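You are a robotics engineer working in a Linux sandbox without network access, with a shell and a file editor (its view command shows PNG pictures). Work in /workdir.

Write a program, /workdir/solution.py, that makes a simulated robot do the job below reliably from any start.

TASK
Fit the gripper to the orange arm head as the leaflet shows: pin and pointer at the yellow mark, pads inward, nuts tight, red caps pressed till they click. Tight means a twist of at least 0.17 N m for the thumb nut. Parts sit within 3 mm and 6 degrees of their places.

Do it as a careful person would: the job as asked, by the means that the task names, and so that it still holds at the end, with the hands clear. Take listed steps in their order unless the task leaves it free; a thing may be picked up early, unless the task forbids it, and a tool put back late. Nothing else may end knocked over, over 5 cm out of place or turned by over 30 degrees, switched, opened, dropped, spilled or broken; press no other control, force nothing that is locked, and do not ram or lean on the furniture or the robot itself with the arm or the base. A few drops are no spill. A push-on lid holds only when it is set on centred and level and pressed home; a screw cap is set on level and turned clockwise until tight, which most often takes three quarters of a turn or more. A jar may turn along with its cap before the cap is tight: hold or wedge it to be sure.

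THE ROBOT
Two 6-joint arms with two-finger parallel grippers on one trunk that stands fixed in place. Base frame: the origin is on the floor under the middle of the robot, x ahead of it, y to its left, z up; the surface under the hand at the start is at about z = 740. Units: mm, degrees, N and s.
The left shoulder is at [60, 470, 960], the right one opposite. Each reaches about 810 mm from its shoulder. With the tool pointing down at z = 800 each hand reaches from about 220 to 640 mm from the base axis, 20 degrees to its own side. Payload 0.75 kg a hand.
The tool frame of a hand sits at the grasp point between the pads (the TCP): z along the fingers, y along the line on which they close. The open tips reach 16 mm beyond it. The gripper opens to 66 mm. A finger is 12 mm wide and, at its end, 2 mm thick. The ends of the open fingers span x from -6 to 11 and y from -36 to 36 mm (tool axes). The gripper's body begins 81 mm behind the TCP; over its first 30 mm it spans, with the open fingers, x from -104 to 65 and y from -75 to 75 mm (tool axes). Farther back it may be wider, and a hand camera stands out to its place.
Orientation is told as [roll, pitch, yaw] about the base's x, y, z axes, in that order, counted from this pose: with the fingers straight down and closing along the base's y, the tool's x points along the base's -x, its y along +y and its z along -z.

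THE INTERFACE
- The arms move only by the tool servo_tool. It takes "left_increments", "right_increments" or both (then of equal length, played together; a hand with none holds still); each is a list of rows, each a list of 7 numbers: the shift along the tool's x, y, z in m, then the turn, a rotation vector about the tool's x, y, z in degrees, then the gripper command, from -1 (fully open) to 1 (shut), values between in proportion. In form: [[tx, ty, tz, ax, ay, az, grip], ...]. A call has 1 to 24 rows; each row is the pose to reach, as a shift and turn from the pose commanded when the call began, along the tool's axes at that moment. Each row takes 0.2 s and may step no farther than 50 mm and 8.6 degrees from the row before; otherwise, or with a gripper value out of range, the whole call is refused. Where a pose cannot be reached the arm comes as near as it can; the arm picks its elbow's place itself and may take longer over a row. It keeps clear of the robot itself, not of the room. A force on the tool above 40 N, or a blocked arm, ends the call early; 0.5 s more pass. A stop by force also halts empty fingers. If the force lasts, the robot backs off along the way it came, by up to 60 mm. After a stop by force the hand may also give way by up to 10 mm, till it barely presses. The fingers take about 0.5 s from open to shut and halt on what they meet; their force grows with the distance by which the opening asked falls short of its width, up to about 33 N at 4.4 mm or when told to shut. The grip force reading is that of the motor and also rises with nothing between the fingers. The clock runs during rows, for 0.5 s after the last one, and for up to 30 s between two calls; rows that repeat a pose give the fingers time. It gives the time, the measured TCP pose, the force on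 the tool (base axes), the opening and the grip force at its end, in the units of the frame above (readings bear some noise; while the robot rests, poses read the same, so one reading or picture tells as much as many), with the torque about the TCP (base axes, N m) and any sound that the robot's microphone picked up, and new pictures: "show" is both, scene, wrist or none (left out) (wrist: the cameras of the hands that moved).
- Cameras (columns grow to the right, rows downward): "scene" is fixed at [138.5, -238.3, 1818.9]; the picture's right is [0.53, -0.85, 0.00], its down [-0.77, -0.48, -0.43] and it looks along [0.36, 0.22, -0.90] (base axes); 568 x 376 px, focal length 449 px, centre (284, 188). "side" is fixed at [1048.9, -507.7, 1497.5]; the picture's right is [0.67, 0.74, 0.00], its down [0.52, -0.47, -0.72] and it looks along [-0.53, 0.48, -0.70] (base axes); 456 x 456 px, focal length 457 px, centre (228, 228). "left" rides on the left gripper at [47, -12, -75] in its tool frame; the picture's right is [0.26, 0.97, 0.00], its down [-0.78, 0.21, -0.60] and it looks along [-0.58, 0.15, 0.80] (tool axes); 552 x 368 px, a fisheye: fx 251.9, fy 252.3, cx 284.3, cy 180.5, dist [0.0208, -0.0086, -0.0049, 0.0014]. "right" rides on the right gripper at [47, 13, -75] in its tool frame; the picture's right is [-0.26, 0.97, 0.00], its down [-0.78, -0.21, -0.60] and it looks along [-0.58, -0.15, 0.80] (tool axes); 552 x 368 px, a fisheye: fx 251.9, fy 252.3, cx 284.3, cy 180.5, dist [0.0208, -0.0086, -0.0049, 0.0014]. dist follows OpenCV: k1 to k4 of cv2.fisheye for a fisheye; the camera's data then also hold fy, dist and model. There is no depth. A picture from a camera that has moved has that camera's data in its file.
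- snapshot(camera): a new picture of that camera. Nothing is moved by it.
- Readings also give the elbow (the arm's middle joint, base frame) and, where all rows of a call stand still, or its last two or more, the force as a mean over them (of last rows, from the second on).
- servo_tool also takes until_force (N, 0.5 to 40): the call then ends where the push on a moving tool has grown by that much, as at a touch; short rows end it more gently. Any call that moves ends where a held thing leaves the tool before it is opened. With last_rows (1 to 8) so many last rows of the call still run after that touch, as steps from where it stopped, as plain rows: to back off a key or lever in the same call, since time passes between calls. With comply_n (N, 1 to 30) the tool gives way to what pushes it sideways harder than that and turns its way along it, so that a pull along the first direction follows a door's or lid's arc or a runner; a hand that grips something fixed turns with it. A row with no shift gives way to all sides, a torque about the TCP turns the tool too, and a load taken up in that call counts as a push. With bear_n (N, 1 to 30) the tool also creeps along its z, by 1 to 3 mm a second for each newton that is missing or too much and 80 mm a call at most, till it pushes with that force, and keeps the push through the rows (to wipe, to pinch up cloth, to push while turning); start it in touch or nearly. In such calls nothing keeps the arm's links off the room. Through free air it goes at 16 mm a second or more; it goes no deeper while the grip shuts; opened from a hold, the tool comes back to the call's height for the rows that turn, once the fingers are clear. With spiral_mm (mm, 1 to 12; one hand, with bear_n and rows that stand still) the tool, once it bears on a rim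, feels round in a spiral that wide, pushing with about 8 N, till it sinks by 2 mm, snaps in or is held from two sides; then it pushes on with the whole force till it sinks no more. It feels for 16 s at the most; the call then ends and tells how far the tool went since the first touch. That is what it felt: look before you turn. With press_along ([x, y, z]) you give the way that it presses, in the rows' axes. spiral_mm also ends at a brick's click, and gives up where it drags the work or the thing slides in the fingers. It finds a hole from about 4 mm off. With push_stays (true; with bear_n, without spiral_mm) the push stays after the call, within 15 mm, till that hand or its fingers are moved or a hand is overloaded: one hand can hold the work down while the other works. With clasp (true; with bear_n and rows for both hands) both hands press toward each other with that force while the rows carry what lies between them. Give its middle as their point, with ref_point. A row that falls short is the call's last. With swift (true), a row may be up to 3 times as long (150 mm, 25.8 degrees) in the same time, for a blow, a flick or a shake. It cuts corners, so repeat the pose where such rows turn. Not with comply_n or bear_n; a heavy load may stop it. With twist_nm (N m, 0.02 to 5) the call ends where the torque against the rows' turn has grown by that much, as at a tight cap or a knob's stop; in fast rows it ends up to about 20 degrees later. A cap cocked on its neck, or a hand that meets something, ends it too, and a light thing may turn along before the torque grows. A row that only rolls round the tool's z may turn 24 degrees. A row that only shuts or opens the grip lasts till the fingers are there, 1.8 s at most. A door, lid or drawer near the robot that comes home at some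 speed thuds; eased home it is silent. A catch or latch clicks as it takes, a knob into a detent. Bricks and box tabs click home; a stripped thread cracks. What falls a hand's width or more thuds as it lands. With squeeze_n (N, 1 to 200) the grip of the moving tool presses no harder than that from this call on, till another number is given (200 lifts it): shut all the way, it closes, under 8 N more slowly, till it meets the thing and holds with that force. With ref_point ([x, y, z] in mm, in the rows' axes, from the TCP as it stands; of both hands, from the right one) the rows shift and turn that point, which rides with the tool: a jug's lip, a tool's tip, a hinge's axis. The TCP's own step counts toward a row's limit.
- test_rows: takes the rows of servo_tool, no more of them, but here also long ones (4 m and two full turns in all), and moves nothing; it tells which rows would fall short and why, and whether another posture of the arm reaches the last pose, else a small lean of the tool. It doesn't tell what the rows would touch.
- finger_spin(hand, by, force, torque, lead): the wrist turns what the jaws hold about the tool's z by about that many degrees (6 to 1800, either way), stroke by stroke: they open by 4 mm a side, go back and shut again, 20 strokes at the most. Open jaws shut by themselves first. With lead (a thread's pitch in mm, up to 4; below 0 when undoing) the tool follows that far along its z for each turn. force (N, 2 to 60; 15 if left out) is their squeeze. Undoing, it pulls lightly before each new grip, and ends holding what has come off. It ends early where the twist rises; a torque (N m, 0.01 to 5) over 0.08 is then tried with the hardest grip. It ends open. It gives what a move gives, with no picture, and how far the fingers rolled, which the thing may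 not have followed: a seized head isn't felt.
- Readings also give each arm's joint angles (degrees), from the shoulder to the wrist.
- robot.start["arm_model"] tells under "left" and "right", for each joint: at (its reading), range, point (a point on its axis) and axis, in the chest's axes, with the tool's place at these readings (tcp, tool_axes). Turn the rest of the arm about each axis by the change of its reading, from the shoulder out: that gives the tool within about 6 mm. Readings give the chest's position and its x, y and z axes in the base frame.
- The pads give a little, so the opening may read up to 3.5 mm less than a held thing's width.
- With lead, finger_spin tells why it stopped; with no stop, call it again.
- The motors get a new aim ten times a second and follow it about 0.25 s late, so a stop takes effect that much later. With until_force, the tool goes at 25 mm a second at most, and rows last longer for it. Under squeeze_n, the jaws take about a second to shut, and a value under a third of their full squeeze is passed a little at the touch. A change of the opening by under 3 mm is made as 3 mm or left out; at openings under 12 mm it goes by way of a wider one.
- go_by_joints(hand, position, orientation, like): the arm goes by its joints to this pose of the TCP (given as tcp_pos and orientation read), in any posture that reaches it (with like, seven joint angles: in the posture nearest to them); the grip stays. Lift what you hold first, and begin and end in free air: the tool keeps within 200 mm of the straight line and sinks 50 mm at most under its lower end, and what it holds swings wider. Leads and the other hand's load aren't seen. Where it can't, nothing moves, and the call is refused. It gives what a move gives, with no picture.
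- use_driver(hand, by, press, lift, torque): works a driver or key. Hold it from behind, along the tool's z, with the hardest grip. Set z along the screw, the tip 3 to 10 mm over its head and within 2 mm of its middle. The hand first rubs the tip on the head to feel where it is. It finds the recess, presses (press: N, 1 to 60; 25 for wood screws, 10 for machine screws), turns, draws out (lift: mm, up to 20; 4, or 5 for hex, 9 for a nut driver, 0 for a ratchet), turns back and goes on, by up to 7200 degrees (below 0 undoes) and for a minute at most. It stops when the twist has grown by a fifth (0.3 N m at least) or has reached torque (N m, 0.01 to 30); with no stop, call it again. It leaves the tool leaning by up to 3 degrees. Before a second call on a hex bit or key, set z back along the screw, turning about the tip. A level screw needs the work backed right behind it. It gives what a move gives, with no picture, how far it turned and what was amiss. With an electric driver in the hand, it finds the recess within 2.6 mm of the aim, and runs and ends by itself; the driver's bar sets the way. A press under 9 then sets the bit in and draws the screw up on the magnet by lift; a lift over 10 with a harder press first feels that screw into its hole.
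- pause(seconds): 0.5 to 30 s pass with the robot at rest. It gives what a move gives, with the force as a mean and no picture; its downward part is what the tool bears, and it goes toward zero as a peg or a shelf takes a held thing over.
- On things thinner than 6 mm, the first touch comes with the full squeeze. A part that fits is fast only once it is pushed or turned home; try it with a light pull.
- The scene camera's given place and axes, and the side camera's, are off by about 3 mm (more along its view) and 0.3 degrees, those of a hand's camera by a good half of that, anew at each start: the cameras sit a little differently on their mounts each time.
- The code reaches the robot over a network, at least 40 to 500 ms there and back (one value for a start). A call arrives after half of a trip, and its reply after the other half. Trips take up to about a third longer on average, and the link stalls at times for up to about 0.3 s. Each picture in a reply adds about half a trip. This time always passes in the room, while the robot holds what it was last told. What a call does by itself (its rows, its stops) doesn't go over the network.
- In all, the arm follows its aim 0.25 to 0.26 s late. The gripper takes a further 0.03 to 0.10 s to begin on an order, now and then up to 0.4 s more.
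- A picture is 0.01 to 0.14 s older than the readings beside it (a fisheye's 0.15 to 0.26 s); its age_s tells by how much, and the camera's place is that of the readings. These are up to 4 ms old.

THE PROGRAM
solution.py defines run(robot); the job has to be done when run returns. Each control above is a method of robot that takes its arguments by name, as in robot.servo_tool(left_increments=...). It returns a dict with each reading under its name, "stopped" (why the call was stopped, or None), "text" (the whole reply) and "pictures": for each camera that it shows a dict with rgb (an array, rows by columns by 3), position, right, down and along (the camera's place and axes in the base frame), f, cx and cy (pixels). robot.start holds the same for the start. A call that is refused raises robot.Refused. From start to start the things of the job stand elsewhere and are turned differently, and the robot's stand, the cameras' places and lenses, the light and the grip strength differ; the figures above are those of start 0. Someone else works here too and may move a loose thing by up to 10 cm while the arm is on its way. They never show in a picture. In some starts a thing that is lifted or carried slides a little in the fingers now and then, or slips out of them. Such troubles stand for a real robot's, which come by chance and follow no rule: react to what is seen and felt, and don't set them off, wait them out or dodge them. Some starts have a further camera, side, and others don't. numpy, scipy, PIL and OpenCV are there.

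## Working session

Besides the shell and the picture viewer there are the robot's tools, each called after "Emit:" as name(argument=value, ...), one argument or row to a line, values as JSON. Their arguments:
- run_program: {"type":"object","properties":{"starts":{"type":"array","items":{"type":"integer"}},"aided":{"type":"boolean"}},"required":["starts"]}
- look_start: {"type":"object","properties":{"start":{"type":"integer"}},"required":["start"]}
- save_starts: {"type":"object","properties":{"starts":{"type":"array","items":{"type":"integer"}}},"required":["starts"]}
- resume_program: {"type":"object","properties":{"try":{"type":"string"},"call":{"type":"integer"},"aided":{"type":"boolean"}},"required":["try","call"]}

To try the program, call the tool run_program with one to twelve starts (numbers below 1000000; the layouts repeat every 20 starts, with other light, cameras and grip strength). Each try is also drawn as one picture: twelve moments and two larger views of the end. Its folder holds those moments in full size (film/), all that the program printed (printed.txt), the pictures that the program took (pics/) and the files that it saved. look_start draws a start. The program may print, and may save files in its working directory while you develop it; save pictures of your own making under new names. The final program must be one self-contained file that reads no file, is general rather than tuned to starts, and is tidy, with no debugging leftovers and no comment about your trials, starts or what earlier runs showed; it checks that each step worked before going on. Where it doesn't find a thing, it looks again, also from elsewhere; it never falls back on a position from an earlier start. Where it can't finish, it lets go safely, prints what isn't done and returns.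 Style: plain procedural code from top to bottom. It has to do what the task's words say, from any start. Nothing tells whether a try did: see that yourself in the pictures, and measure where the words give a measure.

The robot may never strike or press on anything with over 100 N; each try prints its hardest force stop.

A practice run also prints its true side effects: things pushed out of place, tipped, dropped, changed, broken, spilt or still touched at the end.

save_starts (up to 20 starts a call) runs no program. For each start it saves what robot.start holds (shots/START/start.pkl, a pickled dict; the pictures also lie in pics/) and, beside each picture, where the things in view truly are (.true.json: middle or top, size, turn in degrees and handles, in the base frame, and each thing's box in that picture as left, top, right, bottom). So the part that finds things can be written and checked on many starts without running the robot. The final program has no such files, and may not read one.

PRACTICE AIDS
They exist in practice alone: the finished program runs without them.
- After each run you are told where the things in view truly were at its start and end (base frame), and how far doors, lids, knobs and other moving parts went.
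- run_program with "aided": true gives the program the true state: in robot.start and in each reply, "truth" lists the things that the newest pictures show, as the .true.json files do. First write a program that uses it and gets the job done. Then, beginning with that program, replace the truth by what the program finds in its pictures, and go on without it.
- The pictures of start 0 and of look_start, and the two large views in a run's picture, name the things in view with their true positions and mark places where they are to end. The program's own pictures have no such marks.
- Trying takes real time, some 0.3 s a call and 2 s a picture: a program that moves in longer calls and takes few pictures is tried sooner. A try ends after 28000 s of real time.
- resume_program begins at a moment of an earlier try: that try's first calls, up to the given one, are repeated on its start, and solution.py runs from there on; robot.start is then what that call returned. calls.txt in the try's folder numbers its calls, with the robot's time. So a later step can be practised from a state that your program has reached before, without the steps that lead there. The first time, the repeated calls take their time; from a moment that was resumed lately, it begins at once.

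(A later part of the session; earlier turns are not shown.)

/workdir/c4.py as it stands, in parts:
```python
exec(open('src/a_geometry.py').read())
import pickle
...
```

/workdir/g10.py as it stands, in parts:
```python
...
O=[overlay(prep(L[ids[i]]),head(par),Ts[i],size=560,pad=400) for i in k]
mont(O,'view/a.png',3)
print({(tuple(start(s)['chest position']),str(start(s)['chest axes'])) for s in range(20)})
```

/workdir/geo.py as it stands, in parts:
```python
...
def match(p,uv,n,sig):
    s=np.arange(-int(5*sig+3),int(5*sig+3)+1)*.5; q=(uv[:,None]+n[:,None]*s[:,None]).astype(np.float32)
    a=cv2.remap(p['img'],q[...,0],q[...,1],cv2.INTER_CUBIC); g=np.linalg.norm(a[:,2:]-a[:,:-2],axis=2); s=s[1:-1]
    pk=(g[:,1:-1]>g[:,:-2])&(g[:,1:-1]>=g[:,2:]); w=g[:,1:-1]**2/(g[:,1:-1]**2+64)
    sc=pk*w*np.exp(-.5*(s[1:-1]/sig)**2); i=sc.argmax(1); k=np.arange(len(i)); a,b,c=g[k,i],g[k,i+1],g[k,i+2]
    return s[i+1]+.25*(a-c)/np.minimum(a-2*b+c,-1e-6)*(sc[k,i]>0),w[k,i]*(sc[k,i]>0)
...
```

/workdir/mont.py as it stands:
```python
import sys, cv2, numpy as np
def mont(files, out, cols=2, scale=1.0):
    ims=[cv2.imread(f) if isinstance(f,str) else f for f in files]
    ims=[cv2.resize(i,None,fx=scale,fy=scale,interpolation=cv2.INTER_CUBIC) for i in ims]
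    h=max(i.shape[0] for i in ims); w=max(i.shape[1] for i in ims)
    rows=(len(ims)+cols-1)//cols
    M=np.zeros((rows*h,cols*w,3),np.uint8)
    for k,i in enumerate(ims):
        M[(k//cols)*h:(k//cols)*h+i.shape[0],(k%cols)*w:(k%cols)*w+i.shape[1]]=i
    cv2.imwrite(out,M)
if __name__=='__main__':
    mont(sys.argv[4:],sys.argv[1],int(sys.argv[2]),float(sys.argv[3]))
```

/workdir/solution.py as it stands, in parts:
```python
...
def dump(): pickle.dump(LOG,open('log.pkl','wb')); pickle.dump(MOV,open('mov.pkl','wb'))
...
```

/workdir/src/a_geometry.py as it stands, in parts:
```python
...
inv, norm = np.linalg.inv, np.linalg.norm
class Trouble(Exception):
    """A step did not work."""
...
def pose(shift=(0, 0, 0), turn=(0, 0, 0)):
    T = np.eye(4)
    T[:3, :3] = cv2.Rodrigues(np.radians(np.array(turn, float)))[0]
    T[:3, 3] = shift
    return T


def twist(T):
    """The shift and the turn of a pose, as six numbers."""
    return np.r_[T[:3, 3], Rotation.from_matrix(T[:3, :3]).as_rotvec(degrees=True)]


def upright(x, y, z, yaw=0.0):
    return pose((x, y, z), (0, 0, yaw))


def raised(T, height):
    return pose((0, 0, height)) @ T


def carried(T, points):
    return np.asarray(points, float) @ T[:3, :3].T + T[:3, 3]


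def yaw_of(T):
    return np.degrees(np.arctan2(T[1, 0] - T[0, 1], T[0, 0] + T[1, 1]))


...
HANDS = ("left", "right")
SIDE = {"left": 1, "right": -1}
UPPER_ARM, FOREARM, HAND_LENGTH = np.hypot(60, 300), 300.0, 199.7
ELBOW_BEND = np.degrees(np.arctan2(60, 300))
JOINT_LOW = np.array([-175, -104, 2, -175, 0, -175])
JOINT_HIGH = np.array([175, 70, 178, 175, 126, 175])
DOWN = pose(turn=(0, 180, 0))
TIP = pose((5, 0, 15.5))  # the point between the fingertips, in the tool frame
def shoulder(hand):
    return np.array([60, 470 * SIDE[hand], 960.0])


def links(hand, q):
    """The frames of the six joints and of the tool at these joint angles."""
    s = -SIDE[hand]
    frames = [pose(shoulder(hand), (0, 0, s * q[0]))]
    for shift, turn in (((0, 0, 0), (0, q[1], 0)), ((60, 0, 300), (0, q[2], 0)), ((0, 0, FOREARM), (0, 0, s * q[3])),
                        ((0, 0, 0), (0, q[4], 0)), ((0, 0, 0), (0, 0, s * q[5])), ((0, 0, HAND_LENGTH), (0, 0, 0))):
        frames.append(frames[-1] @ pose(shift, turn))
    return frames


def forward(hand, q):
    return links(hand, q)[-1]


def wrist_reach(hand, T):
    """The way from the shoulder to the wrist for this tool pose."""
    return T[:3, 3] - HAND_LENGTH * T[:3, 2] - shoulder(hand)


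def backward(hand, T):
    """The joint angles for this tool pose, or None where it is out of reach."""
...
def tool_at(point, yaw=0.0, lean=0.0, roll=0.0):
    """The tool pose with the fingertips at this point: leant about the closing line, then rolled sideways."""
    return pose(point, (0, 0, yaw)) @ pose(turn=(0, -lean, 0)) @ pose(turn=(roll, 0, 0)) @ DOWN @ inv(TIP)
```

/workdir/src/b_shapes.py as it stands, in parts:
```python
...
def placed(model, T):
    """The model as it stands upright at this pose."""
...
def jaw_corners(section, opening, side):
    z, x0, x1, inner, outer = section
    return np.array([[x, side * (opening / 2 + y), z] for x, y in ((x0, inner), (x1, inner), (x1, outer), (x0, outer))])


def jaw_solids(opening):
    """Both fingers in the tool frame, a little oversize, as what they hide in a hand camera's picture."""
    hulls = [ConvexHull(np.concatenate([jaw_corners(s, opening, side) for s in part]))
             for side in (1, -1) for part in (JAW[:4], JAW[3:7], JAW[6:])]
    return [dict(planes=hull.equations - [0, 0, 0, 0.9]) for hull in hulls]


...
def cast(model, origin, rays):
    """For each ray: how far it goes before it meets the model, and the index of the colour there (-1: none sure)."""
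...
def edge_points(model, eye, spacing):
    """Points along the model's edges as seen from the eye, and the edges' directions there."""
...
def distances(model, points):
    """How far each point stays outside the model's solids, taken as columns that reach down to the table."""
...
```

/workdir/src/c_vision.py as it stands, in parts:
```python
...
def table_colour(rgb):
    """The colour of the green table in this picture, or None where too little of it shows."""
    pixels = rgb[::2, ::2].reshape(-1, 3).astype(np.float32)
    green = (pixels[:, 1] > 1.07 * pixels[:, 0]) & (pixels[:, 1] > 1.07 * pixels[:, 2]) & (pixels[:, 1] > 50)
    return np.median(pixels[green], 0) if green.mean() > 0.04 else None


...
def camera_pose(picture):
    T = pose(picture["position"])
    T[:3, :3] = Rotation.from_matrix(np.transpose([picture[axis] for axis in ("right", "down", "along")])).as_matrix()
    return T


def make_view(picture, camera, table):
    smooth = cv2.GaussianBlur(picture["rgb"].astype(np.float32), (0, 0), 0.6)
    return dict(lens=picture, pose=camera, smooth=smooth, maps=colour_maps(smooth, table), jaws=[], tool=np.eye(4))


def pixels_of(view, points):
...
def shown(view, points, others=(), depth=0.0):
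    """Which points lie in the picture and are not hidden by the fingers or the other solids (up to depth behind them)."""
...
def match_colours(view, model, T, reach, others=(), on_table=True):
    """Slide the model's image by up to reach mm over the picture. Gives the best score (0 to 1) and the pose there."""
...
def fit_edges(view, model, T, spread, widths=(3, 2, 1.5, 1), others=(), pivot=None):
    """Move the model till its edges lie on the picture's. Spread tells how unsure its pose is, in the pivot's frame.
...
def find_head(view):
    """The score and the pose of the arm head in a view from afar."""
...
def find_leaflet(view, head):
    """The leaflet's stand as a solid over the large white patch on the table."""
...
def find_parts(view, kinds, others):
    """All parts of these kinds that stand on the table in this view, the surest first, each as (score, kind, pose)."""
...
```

```bash
cd /workdir; python - <<'E'
s=open('src/a_geometry.py').read()
s=s.replace("np.hypot(60, 300), 300.0, 199.7","np.hypot(59.5, 300), 300.05, 199.8").replace("np.arctan2(60, 300)","np.arctan2(59.5, 300)").replace("((60, 0, 300), (0, q[2], 0))","((59.5, 0, 300), (0, q[2], 0))")
s=s.replace('''def wrist_reach(''','''def jacobian(hand, q, point=None):
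    """How a point of the tool shifts (mm) and the tool turns (degrees), in base axes, for a degree of each joint."""
    frames, s = links(hand, q), -SIDE[hand]
    point = frames[-1][:3, 3] if point is None else point
    axes = np.array([s * F[:3, 2] if i in (0, 3, 5) else F[:3, 1] for i, F in enumerate(frames[:6])])
    return np.c_[np.radians(np.cross(axes, [point - F[:3, 3] for F in frames[:6]])), axes].T


def difference(goal, T):
    """The shift and the turn, in base axes, that take T to the goal."""
    return np.r_[goal[:3, 3] - T[:3, 3], twist(goal @ inv(T))[3:]]


def wrist_reach(''')
open('src/a_geometry.py','w').write(s)
E
cat > src/d_motion.py <<'E'
# ---------------------------------------------------------------- what is known

world = {}  # the robot, its last readings, the head's pose, and the things on the table and on the head
arms = {}  # for each hand: its last command, its calibration, how its joints trail, and what it holds


def ask(control, **arguments):
    reply = getattr(world["robot"], control)(**arguments)
    if "left_tcp_pos" in reply:
        world["reading"] = reply
    return reply


def reading(hand, name):
    return np.array(world["reading"][f"{hand}_{name}"], float)


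def read_pose(hand):
    T = pose(reading(hand, "tcp_pos"))
    T[:3, :3] = Rotation.from_euler("xyz", reading(hand, "orientation"), degrees=True).as_matrix()
    return T @ DOWN


def read_joints(hand, T=None):
    """The joint readings, sharpened with the finer reading of the tool's pose."""
    q, T = np.delete(reading(hand, "joint angles"), 2), read_pose(hand) if T is None else T
    J = jacobian(hand, q)
    return q + np.linalg.solve(J.T @ J + 0.5 * np.eye(6), J.T @ difference(T, forward(hand, q)))


def joints(hand):
    return read_joints(hand) + arms[hand]["offsets"]


def tool(hand):
    return forward(hand, joints(hand))


def head_model(seats=None):
    """The head with the parts fitted so far, in its own frame."""
    return HEAD + [s for kind, seat in world["fitted"] if seats is None or kind in seats for s in placed(MODELS[kind], seat)]


def obstacles(but=None):
    loose = [dict(s, margin=3) for part in world["loose"] if part is not but for s in placed(MODELS[part["kind"]], part["pose"])]
    return placed(head_model(), world["head"]) + world["leaflet"] + loose


def look(camera):
    """A new view from the scene camera or from a hand's camera."""
    picture = ask("snapshot", camera=camera)["pictures"][camera]
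    table = table_colour(picture["rgb"])
    if table is not None:
        world["greens"].setdefault(camera, []).append(table)
    greens = world["greens"].get(camera, [np.array([117.0, 150, 122])])
    view = make_view(picture, camera_pose(picture), np.median(greens, 0))
    if camera in HANDS:
        arm = arms[camera]
        view["joints"] = read_joints(camera, view["pose"] @ inv(arm["given mount"]))
        view["tool"] = forward(camera, view["joints"] + arm["offsets"])
        view.update(pose=view["tool"] @ arm["mount"], jaws=jaw_solids(reading(camera, "grip_width")))
    return view


# ---------------------------------------------------------------- keeping clear

def filled(corners, spacing):
    """Points along a closed outline."""
    return np.concatenate([np.linspace(a, b, int(norm(b - a) / spacing) + 1, endpoint=False)
                           for a, b in zip(corners, np.roll(corners, -1, 0))])


def box_points(x0, x1, y0, y1, z0, z1, spacing=14):
    axes = [np.linspace(a, b, int((b - a) / spacing) + 2) for a, b in ((x0, x1), (y0, y1), (z0, z1))]
    grid = np.stack(np.meshgrid(*axes), -1).reshape(-1, 3)
    return grid[((grid == grid.min(0)) | (grid == grid.max(0))).any(1)]


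JAW_POINTS = np.concatenate([filled(jaw_corners([np.interp(-z, -JAW[:, 0], column) for column in JAW.T], 0, 1), 4 - z / 12)
                             for z in (15.5, 12, 8, 4, 0, -4, -9, -14, -20, -26, -32, -38, -46, -52, -58, -68, -80)])
PALM_POINTS = np.concatenate([box_points(-24, 24, -75, 75, -111, -81), box_points(38, 66, -25, 25, -96, -70, 10),
                              box_points(-105, -55, -28, 28, -145, -100), box_points(-34, 34, -34, 34, -235, -125, 40)])


def hand_points(opening, load=None):
    """Points on the hand and on what it holds, in the tool frame, and the room that each should keep."""
    jaw = JAW_POINTS + [0, opening / 2, 0]
    points = np.concatenate([jaw, jaw * [1, -1, 1], PALM_POINTS])
    room = 0.06 * np.maximum(norm(points[:, [0, 2]] - TIP[[0, 2], 3], axis=1) - 40, 0)
    if load:
        outline = edge_points(MODELS[load["kind"]], np.array([1.0, 0, 0]), 10)[0]
        points, room = np.r_[points, carried(load["pose"], outline)], np.r_[room, np.zeros(len(outline))]
    return points, room


def clearance(T, shape, solids):
    """The least room left between the hand's shape at this pose and the table or the solids."""
    points, room = carried(T, shape[0]), shape[1]
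    low, high = points.min(0) - 30, points.max(0) + 30
    near = [s for s in solids if s["z"][1] > low[2] and (s["centre"] + s["radius"] > low[:2]).all()
            and (s["centre"] - s["radius"] < high[:2]).all()]
    return (np.minimum(distances(near, points), points[:, 2] - TABLE_Z) - room).min()


def strain(hand, T):
    """How awkward this tool pose is for the arm; infinite where it is out of reach."""
    stretch = norm(wrist_reach(hand, T))
    if stretch > 599 or stretch < 210:
        return np.inf
    q = backward(hand, T)
    spare = np.minimum(q - JOINT_LOW, JOINT_HIGH - q)
    if spare.min() < 9 or q[4] < 16 or abs(q[3]) > 125:
        return np.inf
    return (max(stretch - 560, 0) / 26) ** 2 + (max(40 - q[4], 0) / 16) ** 2 + (q[3] / 90) ** 2 + (q[5] / 200) ** 2


def within_reach(hand, T):
    """The pose, drawn in towards the shoulder where it lies too far out."""
    d = wrist_reach(hand, T)
    share = min(np.sqrt(max(600.5 ** 2 - d[2] ** 2, 0)) / np.hypot(d[0], d[1]), 1)
    return pose((share - 1) * d * [1, 1, 0]) @ T


def straight(hand, start, goal, step):
    """Joint angles along the straight way from one tool pose to another."""
    way = difference(goal @ TIP, start @ TIP)
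    count = int(max(norm(way[:3]) / step, norm(way[3:]) * 4 / step)) + 1
    poses = [pose((start @ TIP)[:3, 3] + share * way[:3], share * way[3:]) @ pose(turn=twist(start)[3:]) @ inv(TIP)
             for share in np.arange(1, count + 1) / count]
    return [backward(hand, within_reach(hand, T)) for T in poses]


def swing(hand, start, end, step):
    """Joint angles along the even way from one posture to another."""
    poses = [forward(hand, q) for q in np.linspace(start, end, 9)]
    ways = np.array([difference(b, a) for a, b in zip(poses, poses[1:])])
    count = int(max(8 * norm(ways[:, :3], axis=1).max(), 40 * norm(ways[:, 3:], axis=1).max(), 5 * abs(end - start).max()) / step) + 1
    return list(np.linspace(start, end, count + 1)[1:])


def route(hand, goal):
    """A way to the goal that keeps clear of everything: up, across and down again, no higher than it has to."""
    arm, start, solids = arms[hand], tool(hand), obstacles()
    shape, step = hand_points(reading(hand, "grip_width"), arm["load"]), 24 if arm["load"] else 34
    ends = np.array([start[:3, 3], goal[:3, 3]])
    least = min(clearance(T, shape, solids) for T in (start, goal))
    best = (-np.inf, None)
    for level in range(int(ends[:, 2].min()), 1180, 30):
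        up, over = (within_reach(hand, raised(T, max(level - T[2, 3], 0))) for T in (start, goal))
        path = straight(hand, start, up, step * 0.6)
        path += swing(hand, path[-1], backward(hand, over), step) + straight(hand, over, goal, step * 0.6)
        spare = np.inf
        for q in [q for a, b in zip([path[0]] + path, path) for q in ((a + b) / 2, b)]:
            T = forward(hand, q)
            wanted = min(22, least - 1 + 0.35 * norm(ends[:, :2] - T[:2, 3], axis=1).min())
            spare = min(spare, clearance(T, shape, solids) - wanted, (q - JOINT_LOW).min() - 5, (JOINT_HIGH - q).min() - 5)
            if spare < best[0]:
                break
        if spare >= 0:
            return path
        best = max(best, (spare, path), key=lambda option: option[0])
    if best[0] < -6:
        raise Trouble(f"the {hand} hand has no clear way")
    return best[1]


# ---------------------------------------------------------------- moving
# Each joint stops short of its command by an amount that depends on the way it turns. These amounts are measured as
# the arm moves, and added to the commands.

def send(hand, commands, **options):
    """Command these joint angles, one for each row. Gives the reply."""
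    arm, reply = arms[hand], None
    poses = []
    for q in commands:
        last, T = poses[-1] if poses else arm["sent"], forward(hand, q)
        way = twist(inv(last) @ T)
        count = int(max(norm(way[:3]) / 48, norm(way[3:]) / 8.3)) + 1
        poses += [last @ pose(way[:3] * i / count, way[3:] * i / count) for i in range(1, count + 1)]
    for first in range(0, len(poses), 24):
        batch = poses[first:first + 24]
        rows = [[*(twist(inv(arm["sent"]) @ T) * [1e-3, 1e-3, 1e-3, 1, 1, 1]).tolist(), arm["opening"] / -33 + 1] for T in batch]
        reply = ask("servo_tool", **{f"{hand}_increments": rows}, **options)
        arm["sent"], arm["command"] = batch[-1], commands[-1]
        if reply["stopped"]:
            arm["sent"], arm["command"] = read_pose(hand), read_joints(hand)
            break
    return reply


def follow(hand, path, learn=True, **options):
    """Take the joints along this path."""
    arm, here, way, commands = arms[hand], joints(hand), np.zeros(6), []
    for q in path:
        moves = abs(q - here) > 0.025
        way, here = np.where(moves, np.sign(q - here), way), np.where(moves, q, here)
        commands.append(q - arm["offsets"] + arm["sag"] + way * arm["play"])
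    reply = send(hand, commands, **options)
    if learn and not reply["stopped"]:
        short = np.clip(path[-1] - joints(hand), -0.8, 0.8) * abs(way)
        share = np.array([0, 0.7, 0.7, 0.3, 0.5, 0.3])
        arm["sag"] = arm["sag"] + share * short
        arm["play"] = np.clip(arm["play"] + (1 - share) * short * way, 0.05, 1.3)
    return reply


def glide(hand, goal, step=8.0, **options):
    return follow(hand, straight(hand, tool(hand), goal, step), **options)


def travel(hand, goal):
    reply = follow(hand, route(hand, goal))
    if reply["stopped"]:
        raise Trouble(f"the {hand} arm was stopped: {reply['stopped']}")


def settle(hand, goal, point=TIP, within=0.35, tries=6):
    """Bring a point of the tool exactly to where it lies at the goal. The wrist rests once it is nearly right."""
    for attempt in range(tries + 1):
        q = joints(hand)
        now = forward(hand, q) @ point
        miss = difference(goal @ point, now)
        if attempt == tries or norm(miss[:3] * [1, 1, 0.5]) < within and norm(miss[3:]) < within:
            return norm(miss[:3])
        J = jacobian(hand, q, now[:3, 3])
        step = np.linalg.solve(J.T @ J + 1e-3 * np.eye(6), J.T @ miss)
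        moving = np.r_[np.ones(3), abs(step[3:]) > 0.5 * within]
        J = J * moving * np.array([1, 1, 1, 0.3, 0.3, 0.3])[:, None]
        step = np.linalg.solve(J.T @ J + 0.05 * np.eye(6), J.T @ (miss * [1, 1, 1, 0.3, 0.3, 0.3]))
        follow(hand, [q + step * moving] * 2)


def grip(hand, opening, rows=3, **options):
    """Open or shut the fingers while the arm rests without pushing."""
    arms[hand]["opening"] = float(np.clip(opening, 0, 66))
    return follow(hand, [joints(hand)] * rows, **options)


def rest_pose(hand):
    return tool_at((150, 215 * SIDE[hand], 1030), -70 * SIDE[hand])


def take_over(hand):
    """Go to the rest pose by the joints; from then on the commanded pose is known."""
    T = rest_pose(hand)
    ask("go_by_joints", hand=hand, position=T[:3, 3].tolist(),
        orientation=Rotation.from_matrix((T @ DOWN)[:3, :3]).as_euler("xyz", degrees=True).tolist())
    arms[hand].update(sent=T, command=backward(hand, T))


def park(hand):
    if norm(tool(hand)[:3, 3] - rest_pose(hand)[:3, 3]) > 60:
        travel(hand, rest_pose(hand))


# ---------------------------------------------------------------- calibration
# The joints stand some degrees from where they are read. Pictures of the flange tell by how much.

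def refine_calibration():
    """Fit the head's pose, the joints' offsets and the cameras' mounts to all sightings of the head."""
    def unpack(x):
        own = {hand: (y[:6], arms[hand]["given mount"] @ pose(y[6:9], y[9:])) for hand, y in zip(HANDS, x[4:].reshape(2, 12))}
        return upright(*x[:4]), own

    def misses(x):
        head, own = unpack(x)
        seen = [weight @ twist(inv(head) @ forward(hand, q + own[hand][0]) @ own[hand][1] @ T)
                for hand, q, T, weight in world["sightings"]]
        return np.r_[np.concatenate(seen), (x - world["first guess"]) / spread]

    spread = np.r_[7, 7, 1, 0.4, np.tile([1, 1, 1, 4, 4, 4, 1.2, 1.2, 1.2, 0.2, 0.2, 0.2], 2)]
    world["calibration"] = least_squares(misses, world["calibration"], loss="soft_l1", f_scale=2, x_scale=spread, max_nfev=12).x
    world["head"], own = unpack(world["calibration"])
    for hand in HANDS:
        arms[hand]["offsets"], arms[hand]["mount"] = own[hand]


def sight_head(hand, rough):
    """Measure the head in a new picture and add that to the calibration. Tells whether it was seen well."""
    view, model, T = look(hand), head_model(), world["head"]
    axis = pose(view["pose"][:3, 3]) @ pose(turn=twist(view["tool"])[3:])
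    turns = (-6, -3, 0, 3, 6) if rough else (0,)
    T = max((match_colours(view, model, axis @ pose(turn=(0, 0, turn)) @ inv(axis) @ T, 54 if rough else 24, on_table=False)
             for turn in turns), key=lambda match: match[0])[1]
    starts = [T @ pose(turn=(0, 0, turn)) for turn in (0, -3, 3)] + [world["head"]]
    T = max((fit_edges(view, model, T, (10, 10, 10, 4, 4, 4), (8, 6, 4, 3, 2, 1.5)) for T in starts), key=lambda fit: fit[0])[1]
    found, T, information = fit_edges(view, model, T, (10, 10, 10, 4, 4, 4), (2, 1.5, 1, 1))
    if found < 0.6:
        return False
    doubt = 4 * inv(information + 1e-4 * np.eye(6)) + np.diag([0.25, 0.25, 0.25, 0.05, 0.05, 0.05]) ** 2
    world["sightings"].append((hand, view["joints"], inv(view["pose"]) @ T, np.linalg.cholesky(inv(doubt)).T))
    refine_calibration()
    return True


def calibrate(hand):
    """Look at the flange from several postures that differ as much as possible."""
    centre, solids, shape = world["head"][:3, 3], obstacles(), hand_points(66)
    heading = np.degrees(np.arctan2(*(centre - shoulder(hand))[1::-1]))
    stands = [(yaw, lean, back) for yaw in (0, -35, 35, -65, 65) for lean in (25, 10, 35, -10) for back in (125, 85)]
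    poses = [tool_at(centre, heading + yaw, lean) @ pose((-22, 0, -back)) for yaw, lean, back in stands]
    poses = [T for T in poses if strain(hand, T) < 4.5 and clearance(T, shape, solids) > 22]
    tried, good = [], 0
    while good < 5:
        if len(tried) >= min(len(poses), 12):
            raise Trouble(f"the {hand} hand's camera does not see the flange well")
        aim = max(poses, key=lambda T: min(norm(backward(hand, T) - q) for q in tried)) if good else poses[len(tried)]
        tried.append(backward(hand, aim))
        travel(hand, within_reach(hand, raised(aim, 0 if good else 20)))
        grip(hand, 66, 1)
        good += sight_head(hand, rough=good < 2)
    park(hand)


E
cat > src/f_job.py <<'E'
# ---------------------------------------------------------------- the job

def begin(robot):
    world.update(robot=robot, reading=robot.start, greens={}, fitted=[], loose=[], leaflet=[], sightings=[])
    for hand in HANDS:
        mount = inv(read_pose(hand)) @ camera_pose(robot.start["pictures"][hand])
        arms[hand] = {"given mount": mount, "mount": mount, "offsets": np.zeros(6), "load": None, "opening": 66.0,
                      "sag": np.array([0, -1.0, -0.6, 0, 0, 0]), "play": np.array([0.3, 0.6, 0.5, 0.2, 0.2, 0.3])}
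    for hand in HANDS:
        take_over(hand)
    view = look("scene")
    score, head = find_head(view)
    world.update(head=head, calibration=np.r_[head[:3, 3], yaw_of(head), np.zeros(24)])
    world["first guess"] = world["calibration"].copy()
    world["leaflet"] = find_leaflet(view, placed(HEAD, head))
    world["loose"] = [dict(kind=kind, pose=T) for _, kind, T in find_parts(view, MODELS, obstacles())]


E
cat > exp/tail.py <<'E'


# ======== development wrapper ========
import pickle as _pk, time as _tm, traceback as _tb, base64 as _b64, zlib as _zl
np.set_printoptions(precision=2,suppress=True,linewidth=200)
_D=dict(calls=[],fits=[],views=[],states=[],n=0); _T={}
_NAME={'centring ring':'ring','index pin':'pin','adaptor plate':'plate','gripper body':'body','thick washer':'washer','gripper finger':'finger','thumb nut':'nut','lock cap':'cap'}
_ask=ask
def ask(control,**k):
    r=_ask(control,**k); _D['n']+=1
    _D['calls'].append((control,k,{a:b for a,b in r.items() if a!='pictures'}))
    if r.get('stopped'): print('   [stopped]',r['stopped'])
    for l in r.get('text','').split('\n'):
        if 'sound' in l.lower() or 'click' in l.lower() or 'thud' in l.lower() or 'crack' in l.lower(): print('   [heard]',_D['n'],l[:200])
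    return r
_look=look
def look(c):
    v=_look(c); v['id']=len(_D['views']); _D['views'].append(dict({k:x for k,x in v.items() if k not in('maps','smooth')},cam=c,call=_D['n'],green=np.median(world['greens'].get(c,[np.array([117.,150,122])]),0),truth=_D['calls'][-1][2].get('truth'))); return v
def _wrap(name):
    f=globals()[name]
    def g(view,*a,**k):
        r=f(view,*a,**k)
        if _D['views'] and _D['views'][view['id']]['cam']!='scene': _D['fits'].append((name,view['id'],a,k,r))
        return r
    globals()[name]=g
_wrap('fit_edges')
def _state():
    w={k:v for k,v in world.items() if k not in('robot','reading')}; _D['states'].append((_D['n'],_pk.dumps((w,arms))))
def _restore(robot,blob):
    w,a=_pk.loads(_zl.decompress(_b64.b64decode(blob))); world.update(w,robot=robot,reading=robot.start); arms.update(a)
def _truth(kind=None):
    for c in _D['calls'][::-1]:
        if c[2].get('truth'): return [(_NAME[t['name']],t['centre'],t['yaw'],t['tilt'],t['foot_top_z'][0]) for t in c[2]['truth'] if t['name'] in _NAME and kind in (None,_NAME[t['name']])]
def _guard(f,robot):
    try: f(robot)
    except Exception: print(_tb.format_exc()[-1500:])
    _pk.dump(_D,open('dev.pkl','wb')); print('calls',_D['n'],'views',len(_D['views']),'cpu %.0f'%_tm.process_time(),'time',world['reading']['time'])
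E
cat > exp/t1.py <<'E'
def _main(robot):
    begin(robot); print(len(world['loose']),sorted(p['kind'] for p in world['loose']))
    for h in HANDS:
        calibrate(h); print(h,arms[h]['offsets'],twist(inv(arms[h]['given mount'])@arms[h]['mount']),len(_D['views']),'sag',arms[h]['sag'],'play',arms[h]['play'])
    print('head',world['calibration'][:4],world['first guess'][:4]); _state()
def run(robot): _guard(_main,robot)
E
cat > b.sh <<'E'
#!/bin/bash
cd /workdir; cat src/*.py > lib.py; if [ -n "$1" ]; then cat lib.py exp/tail.py exp/$1.py > solution.py; else cp lib.py solution.py; fi; python -m py_compile solution.py
E
chmod +x b.sh; ./b.sh t1; python - <<'E'
exec(open('/workdir/lib.py').read())
np.set_printoptions(precision=2,suppress=True)
for h in HANDS: print(backward(h,rest_pose(h)),strain(h,rest_pose(h)))
print(len(hand_points(30)[0]))
q=np.array([30,20,90,10,60,20.]); J=jacobian('left',q); print(np.abs(J-np.array([difference(forward('left',q+e*.01),forward('left',q))/.01 for e in np.eye(6)]).T).max(), backward('left',forward('left',q)))
E
```

```text
[ 70.55 -15.72 109.46  -0.    86.25   0.55] 7.556988103304764e-06
[ 70.55 -15.72 109.46  -0.    86.25   0.55] 7.556988103304764e-06
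948
0.0006279443116482541 [30. 20. 90. 10. 60. 20.]
```

Emit:
run_program(
  starts=[0,3,10,13],
  aided=true,
)

```text
start 0: the program ran to its end; ended at 73 s after 36 calls; force stops 0; side effects: none; picture: runs/007_start0/film.png
truly, at the start (base frame, mm): centring ring middle [383.0, 213.0, 752.0], turned -4.0 degrees; index pin middle [349.0, 80.0, 752.0], turned 15.0 degrees; adaptor plate middle [497.0, 274.0, 746.0], turned 117.0 degrees; gripper body middle [695.0, 284.0, 774.0], turned 88.0 degrees; thick washer middle [403.0, -392.0, 744.0], turned 147.0 degrees; gripper finger middle [316.0, -68.0, 767.0], turned 42.0 degrees; thick washer middle [476.0, -186.0, 744.0], turned 58.0 degrees; gripper finger middle [657.0, -334.0, 767.0], turned 176.0 degrees; thumb nut middle [532.0, -152.0, 752.0], turned 5.0 degrees; lock cap middle [569.0, -275.0, 748.0], turned 131.0 degrees; thumb nut middle [484.0, -257.0, 752.0], turned -85.0 degrees; lock cap middle [461.0, -388.0, 748.0], turned -167.0 degrees
truly, at the end (base frame, mm): centring ring middle [383.0, 213.0, 752.0], turned -4.0 degrees; index pin middle [349.0, 80.0, 752.0], turned 15.0 degrees; adaptor plate middle [497.0, 274.0, 746.0], turned 117.0 degrees; gripper body middle [695.0, 284.0, 774.0], turned 88.0 degrees; thick washer middle [403.0, -392.0, 744.0], turned 147.0 degrees; gripper finger middle [316.0, -68.0, 767.0], turned 42.0 degrees; thick washer middle [476.0, -186.0, 744.0], turned 58.0 degrees; gripper finger middle [657.0, -334.0, 767.0], turned 176.0 degrees; thumb nut middle [532.0, -152.0, 752.0], turned 5.0 degrees; lock cap middle [569.0, -275.0, 748.0], turned 131.0 degrees; thumb nut middle [484.0, -257.0, 752.0], turned -85.0 degrees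; lock cap middle [461.0, -388.0, 748.0], turned -167.0 degrees
22 ['body', 'body', 'finger', 'finger', 'finger', 'finger', 'finger', 'finger', 'finger', 'nut', 'nut', 'nut', 'plate', 'ring', 'ring', 'washer', 'washer', 'washer', 'washer', 'washer', 'washer', 'washer']
left [ 0.69 -0.08  0.12 -1.71 -0.19  0.56] [-0.18  0.78  2.31 -0.07 -0.03 -0.02] 6 sag [ 0.   -0.76 -0.27  0.   -0.21  0.27] play [0.53 0.27 0.36 0.05 0.05 0.22]
right [ 1.45  0.32 -0.14 -3.89  0.38  0.61] [ 0.03  0.61  0.06 -0.09 -0.15 -0.11] 11 sag [ 0.   -0.69 -0.83  0.05  0.07 -0.01] play [0.21 0.51 0.41 0.18 0.05 0.29]
head [487.92  18.69 839.82  -0.07] [488.69  20.57 840.    -0.28]
calls 36 views 11 cpu 9 time 73.4

start 3: the program ran to its end; ended at 78 s after 36 calls; force stops 0; side effects: none; picture: runs/007_start3/film.png
truly, at the start (base frame, mm): centring ring middle [367.0, -91.0, 752.0], turned -111.0 degrees; index pin middle [278.0, 243.0, 752.0], turned 72.0 degrees; adaptor plate middle [367.0, 294.0, 746.0], turned 99.0 degrees; gripper body middle [555.0, 299.0, 774.0], turned 53.0 degrees; thick washer middle [289.0, 78.0, 744.0], turned 173.0 degrees; gripper finger middle [465.0, -230.0, 767.0], turned 150.0 degrees; thick washer middle [245.0, -17.0, 744.0], turned -164.0 degrees; gripper finger middle [578.0, -79.0, 767.0], turned 133.0 degrees; thumb nut middle [455.0, -90.0, 752.0], turned -89.0 degrees; lock cap middle [596.0, -151.0, 748.0], turned -133.0 degrees; thumb nut middle [328.0, -236.0, 752.0], turned -111.0 degrees; lock cap middle [533.0, -277.0, 748.0], turned 77.0 degrees
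truly, at the end (base frame, mm): centring ring middle [367.0, -91.0, 752.0], turned -111.0 degrees; index pin middle [278.0, 243.0, 752.0], turned 72.0 degrees; adaptor plate middle [367.0, 294.0, 746.0], turned 99.0 degrees; gripper body middle [555.0, 299.0, 774.0], turned 53.0 degrees; thick washer middle [289.0, 78.0, 744.0], turned 173.0 degrees; gripper finger middle [465.0, -230.0, 767.0], turned 150.0 degrees; thick washer middle [245.0, -17.0, 744.0], turned -164.0 degrees; gripper finger middle [578.0, -79.0, 767.0], turned 133.0 degrees; thumb nut middle [455.0, -90.0, 752.0], turned -89.0 degrees; lock cap middle [596.0, -151.0, 748.0], turned -133.0 degrees; thumb nut middle [328.0, -236.0, 752.0], turned -111.0 degrees; lock cap middle [533.0, -277.0, 748.0], turned 77.0 degrees
23 ['body', 'body', 'cap', 'finger', 'finger', 'finger', 'finger', 'finger', 'finger', 'finger', 'finger', 'nut', 'nut', 'nut', 'pin', 'plate', 'ring', 'washer', 'washer', 'washer', 'washer', 'washer', 'washer']
left [-0.82  0.11 -0.54  4.18 -0.57 -0.37] [-0.39  0.6   1.18 -0.07 -0.03 -0.01] 6 sag [ 0.   -0.56 -0.97 -0.03 -0.3  -0.08] play [0.19 0.24 0.48 0.19 0.05 0.42]
right [-0.74 -0.05  0.22  0.36  0.75 -1.66] [-0.   -0.52  0.37 -0.06  0.15  0.1 ] 11 sag [ 0.   -0.66 -0.32  0.09 -0.33 -0.11] play [0.05 0.68 0.81 0.11 0.18 0.13]
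head [443.67  65.17 840.27  -0.7 ] [437.06  67.79 840.    -0.55]
calls 36 views 11 cpu 9 time 78.1

start 10: the program ran to its end; ended at 70 s after 36 calls; force stops 0; side effects: none; picture: runs/007_start10/film.png
truly, at the start (base frame, mm): centring ring middle [348.0, -6.0, 752.0], turned 175.0 degrees; index pin middle [304.0, 156.0, 752.0], turned -84.0 degrees; adaptor plate middle [411.0, 225.0, 746.0], turned 166.0 degrees; gripper body middle [692.0, 219.0, 774.0], turned 168.0 degrees; thick washer middle [360.0, -362.0, 744.0], turned -147.0 degrees; gripper finger middle [367.0, -285.0, 767.0], turned -159.0 degrees; thick washer middle [390.0, -233.0, 744.0], turned -79.0 degrees; gripper finger middle [502.0, -334.0, 767.0], turned -28.0 degrees; thumb nut middle [380.0, -160.0, 752.0], turned 170.0 degrees; lock cap middle [532.0, -179.0, 748.0], turned 51.0 degrees; thumb nut middle [549.0, -271.0, 752.0], turned 67.0 degrees; lock cap middle [444.0, -191.0, 748.0], turned -30.0 degrees
truly, at the end (base frame, mm): centring ring middle [348.0, -6.0, 752.0], turned 175.0 degrees; index pin middle [304.0, 156.0, 752.0], turned -84.0 degrees; adaptor plate middle [411.0, 225.0, 746.0], turned 166.0 degrees; gripper body middle [692.0, 219.0, 774.0], turned 168.0 degrees; thick washer middle [360.0, -362.0, 744.0], turned -147.0 degrees; gripper finger middle [367.0, -285.0, 767.0], turned -159.0 degrees; thick washer middle [390.0, -233.0, 744.0], turned -79.0 degrees; gripper finger middle [502.0, -334.0, 767.0], turned -28.0 degrees; thumb nut middle [380.0, -160.0, 752.0], turned 170.0 degrees; lock cap middle [532.0, -179.0, 748.0], turned 51.0 degrees; thumb nut middle [549.0, -271.0, 752.0], turned 67.0 degrees;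 lock cap middle [444.0, -191.0, 748.0], turned -30.0 degrees
22 ['body', 'cap', 'finger', 'finger', 'finger', 'finger', 'finger', 'finger', 'finger', 'finger', 'finger', 'nut', 'nut', 'nut', 'pin', 'plate', 'plate', 'ring', 'washer', 'washer', 'washer', 'washer']
left [ 0.63 -0.08  0.44 -1.63 -0.85  2.33] [ 1.    0.41 -0.23  0.02 -0.   -0.03] 6 sag [ 0.   -0.97 -0.97 -0.06  0.09  0.13] play [0.29 0.22 0.56 0.05 0.18 0.23]
right [-0.97  0.44 -0.52  1.93  1.15 -1.95] [ 2.21  0.64  1.74 -0.1   0.18  0.07] 11 sag [ 0.   -0.87 -0.38 -0.03 -0.1  -0.  ] play [0.08 0.57 0.5  0.31 0.05 0.53]
head [489.54  21.07 839.6   -0.46] [491.27  14.73 840.    -0.43]
calls 36 views 11 cpu 10 time 70.2

start 13: the program ran to its end; ended at 78 s after 35 calls; force stops 0; side effects: none; picture: runs/007_start13/film.png
truly, at the start (base frame, mm): centring ring middle [394.0, -70.0, 752.0], turned -128.0 degrees; index pin middle [349.0, 59.0, 752.0], turned -78.0 degrees; adaptor plate middle [442.0, 193.0, 746.0], turned 97.0 degrees; gripper body middle [632.0, 242.0, 774.0], turned 31.0 degrees; thick washer middle [717.0, -223.0, 744.0], turned 172.0 degrees; gripper finger middle [373.0, -320.0, 767.0], turned -33.0 degrees; thick washer middle [415.0, -204.0, 744.0], turned -172.0 degrees; gripper finger middle [564.0, -197.0, 767.0], turned -141.0 degrees; thumb nut middle [469.0, -200.0, 752.0], turned 77.0 degrees; lock cap middle [549.0, -253.0, 748.0], turned 2.0 degrees; thumb nut middle [526.0, -316.0, 752.0], turned 126.0 degrees; lock cap middle [692.0, -283.0, 748.0], turned 37.0 degrees
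truly, at the end (base frame, mm): centring ring middle [394.0, -70.0, 752.0], turned -128.0 degrees; index pin middle [349.0, 59.0, 752.0], turned -78.0 degrees; adaptor plate middle [442.0, 193.0, 746.0], turned 97.0 degrees; gripper body middle [632.0, 242.0, 774.0], turned 31.0 degrees; thick washer middle [717.0, -223.0, 744.0], turned 172.0 degrees; gripper finger middle [373.0, -320.0, 767.0], turned -33.0 degrees; thick washer middle [415.0, -204.0, 744.0], turned -172.0 degrees; gripper finger middle [564.0, -197.0, 767.0], turned -141.0 degrees; thumb nut middle [469.0, -200.0, 752.0], turned 77.0 degrees; lock cap middle [549.0, -253.0, 748.0], turned 2.0 degrees; thumb nut middle [526.0, -316.0, 752.0], turned 126.0 degrees; lock cap middle [692.0, -283.0, 748.0], turned 37.0 degrees
23 ['body', 'finger', 'finger', 'finger', 'finger', 'finger', 'finger', 'finger', 'finger', 'nut', 'nut', 'nut', 'pin', 'plate', 'ring', 'ring', 'ring', 'washer', 'washer', 'washer', 'washer', 'washer', 'washer']
left [ 0.72  0.33  0.09 -2.06  0.18 -1.12] [ 0.47  0.33  0.39 -0.08  0.07  0.04] 6 sag [ 0.   -0.72 -0.14  0.17 -0.22 -0.09] play [0.26 0.66 0.23 0.18 0.16 0.18]
right [-1.71 -0.13 -0.13  3.69  2.38 -0.55] [ 0.24  0.53  0.63 -0.19  0.09  0.06] 11 sag [ 0.   -0.7  -0.4   0.07 -0.17  0.02] play [0.05 0.41 0.53 0.05 0.05 0.09]
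head [535.87 -31.6  839.96  -0.48] [534.88 -40.28 840.    -0.1 ]
calls 35 views 11 cpu 8 time 77.7
```

```bash
cd /workdir; cat > dv.py <<'E'
exec(open('/workdir/lib.py').read())
import pickle,glob,sys,time
from mont import mont
np.set_printoptions(precision=2,suppress=True,linewidth=200)
NAME={'centring ring':'ring','index pin':'pin','adaptor plate':'plate','gripper body':'body','thick washer':'washer','gripper finger':'finger','thumb nut':'nut','lock cap':'cap'}
def tpose(t):
    k=NAME[t['name']]; return k,upright(*t['centre'][:2],t['foot_top_z'][0],t['yaw'])@pose({'body':(-6,0,0),'finger':(0,8,0)}.get(k,(0,0,0)))
def load(run,s=None): return pickle.load(open(glob.glob(f'/workdir/runs/{run:03d}_start{"*" if s is None else s}/dev.pkl')[0],'rb'))
def getview(D,i):
    v=D['views'][i]; w=make_view(v['lens'],v['pose'],v['green']); w.update({k:x for k,x in v.items()}); return w
def draw(v,model,T,others=(),im=None,s=1,col=(255,0,255),o=(0,0),sp=3):
    eye=carried(inv(T),v['pose'][:3,3]); P,_=edge_points(model,eye,sp*norm(eye)/v['lens']['f']); R=P-eye
    ok=(cast(model,eye,R)[0]>1-.5/norm(R,axis=1))&shown(v,carried(T,P),others); uv=pixels_of(v,carried(T,P[ok]))
    if im is not None:
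        for u in (uv-o+.5)*s-.5: cv2.circle(im,tuple((u*16).astype(int)),14 if s<2 else 18,col,-1,cv2.LINE_AA,4)
    return uv
def overlay(v,items,size=440,pad=20,txt=''):
    uv=np.concatenate([draw(v,*it) for it in items]); H,W=v['smooth'].shape[:2]
    if len(uv)==0 or pad>300: lo,hi=np.zeros(2,int),np.array([W,H])
    else: lo=np.maximum(uv.min(0)-pad,0).astype(int); hi=np.minimum(uv.max(0)+pad,(W,H)).astype(int)
    s=size/(hi-lo).max(); im=cv2.resize(np.clip(v['lens']['rgb'][lo[1]:hi[1],lo[0]:hi[0]]*(np.array([117,150,122])/v['green']),0,255).astype(np.uint8)[...,::-1],None,fx=s,fy=s,interpolation=cv2.INTER_CUBIC)
    for it,c in zip(items,[(255,0,255),(255,255,0),(0,255,255)]*9): draw(v,*it[:2],it[2] if len(it)>2 else (),im,s,c,lo)
    if v['jaws']: im=im[::-1,::-1].copy()
    cv2.putText(im,txt,(3,14),0,.5,(0,0,0),3); cv2.putText(im,txt,(3,14),0,.5,(255,255,255),1); return im
def state(D,i=-1):
    w,a=pickle.loads(D['states'][i][1]); world.update(w); arms.update(a)
E
cat > c5.py <<'E'
from dv import *
O=[]
for s in (0,3,10,13):
    D=load(7,s); state(D); v=getview(D,0); im=overlay(v,[(HEAD,world['head'])],760,400)
    for sc,k,T in find_parts(v,MODELS,placed(HEAD,world['head'])+world['leaflet']):
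        u=pixels_of(v,T[None,:3,3])[0]*760/568; cv2.putText(im,'%s%.2f'%(k[0],sc),tuple((u+[6,0]).astype(int)),0,.4,(0,255,255),1)
    for l in world['leaflet']: cv2.polylines(im,[(pixels_of(v,np.c_[l['corners'],np.full(len(l['corners']),740)])*760/568).astype(np.int32)],True,(0,0,255))
    O.append(im)
    for h,q,T,w in world['sightings']:
        e=twist(inv(world['head'])@forward(h,q+arms[h]['offsets'])@arms[h]['mount']@T)
        if s in(0,3): print(s,h[0],e,'|%.1f|'%norm(w@e))
mont(O,'view/a.png',2)
E
python c5.py
```

```text
0 l [-0.65 -0.17 -0.05  0.12 -0.15  0.09] |2.0|
0 l [ 0.2   0.63 -0.15  0.09 -0.19  0.08] |1.9|
0 l [ 0.62  0.29  0.15  0.    0.11 -0.11] |1.9|
0 l [ 0.15 -0.29 -0.18 -0.05 -0.22 -0.06] |1.1|
0 l [-0.21  0.43  0.48  0.05  0.06  0.07] |0.9|
0 r [-0.25 -0.49 -0.18 -0.07  0.08 -0.1 ] |1.9|
0 r [0.03 0.11 0.03 0.24 0.   0.13] |0.9|
0 r [ 0.34  0.05 -0.35  0.39  0.13  0.11] |1.4|
0 r [ 0.08 -0.09  0.2   0.12  0.02  0.12] |0.9|
0 r [-0.04  0.32 -0.31  0.34  0.13  0.16] |1.6|
3 l [-0.15 -0.02 -0.11  0.17 -0.15  0.06] |0.7|
3 l [ 0.03 -0.04 -0.3   0.07 -0.19  0.08] |0.7|
3 l [-0.05  0.06  0.19 -0.01 -0.03 -0.13] |0.7|
3 l [ 0.08  0.02  0.23  0.41 -0.12  0.08] |0.9|
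3 l [ 0.09 -0.07  0.04  0.17 -0.23  0.09] |0.8|
3 r [ 0.04 -0.35  0.28 -0.18  0.33 -0.2 ] |1.2|
3 r [-0.28  0.13  0.29 -0.21  0.01 -0.16] |0.9|
3 r [ 0.13  0.01  0.04  0.    0.03 -0.06] |0.5|
3 r [-0.    0.1  -0.01 -0.23  0.05 -0.08] |0.9|
3 r [-0.09  0.11  0.06 -0.05  0.24 -0.01] |0.9|
```

View /workdir/view/a.png

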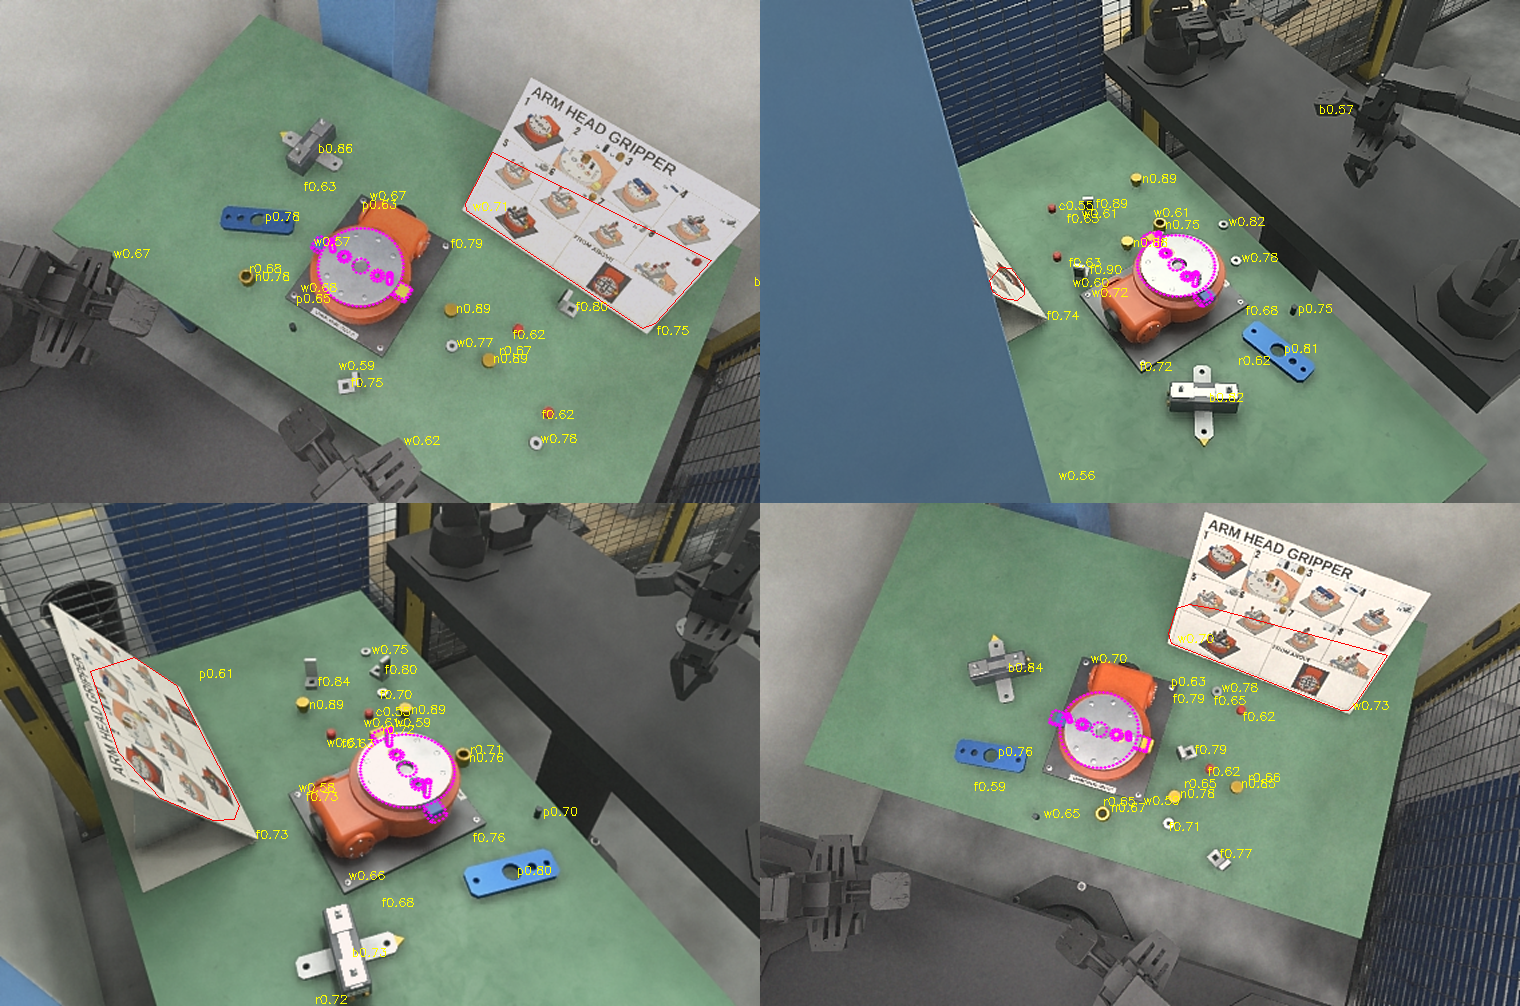

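```bash
cd /workdir; sed -i 's/tool_at((150, 215 \* SIDE\[hand\], 1030), -70 \* SIDE\[hand\])/tool_at((100, 225 * SIDE[hand], 1030), -80 * SIDE[hand])/' src/d_motion.py
cat > exp/t2.py <<'E'
def _main(robot):
    begin(robot); look('side')
    world['loose']=[]
    for h in HANDS: calibrate(h)
    _state()
    for h in HANDS:
        for p,yaw,lean in (((330,330,900),0,5),((560,300,880),-15,25)):
            travel(h,tool_at((p[0],p[1]*SIDE[h],p[2]),yaw*SIDE[h],lean)); grip(h,66,1); look(h)
        park(h)
    look('scene')
    print(len(_D['views']),arms['left']['offsets'],arms['right']['offsets'])
def run(robot): _guard(_main,robot)
E
./b.sh t2
```

```text
(no output)
```

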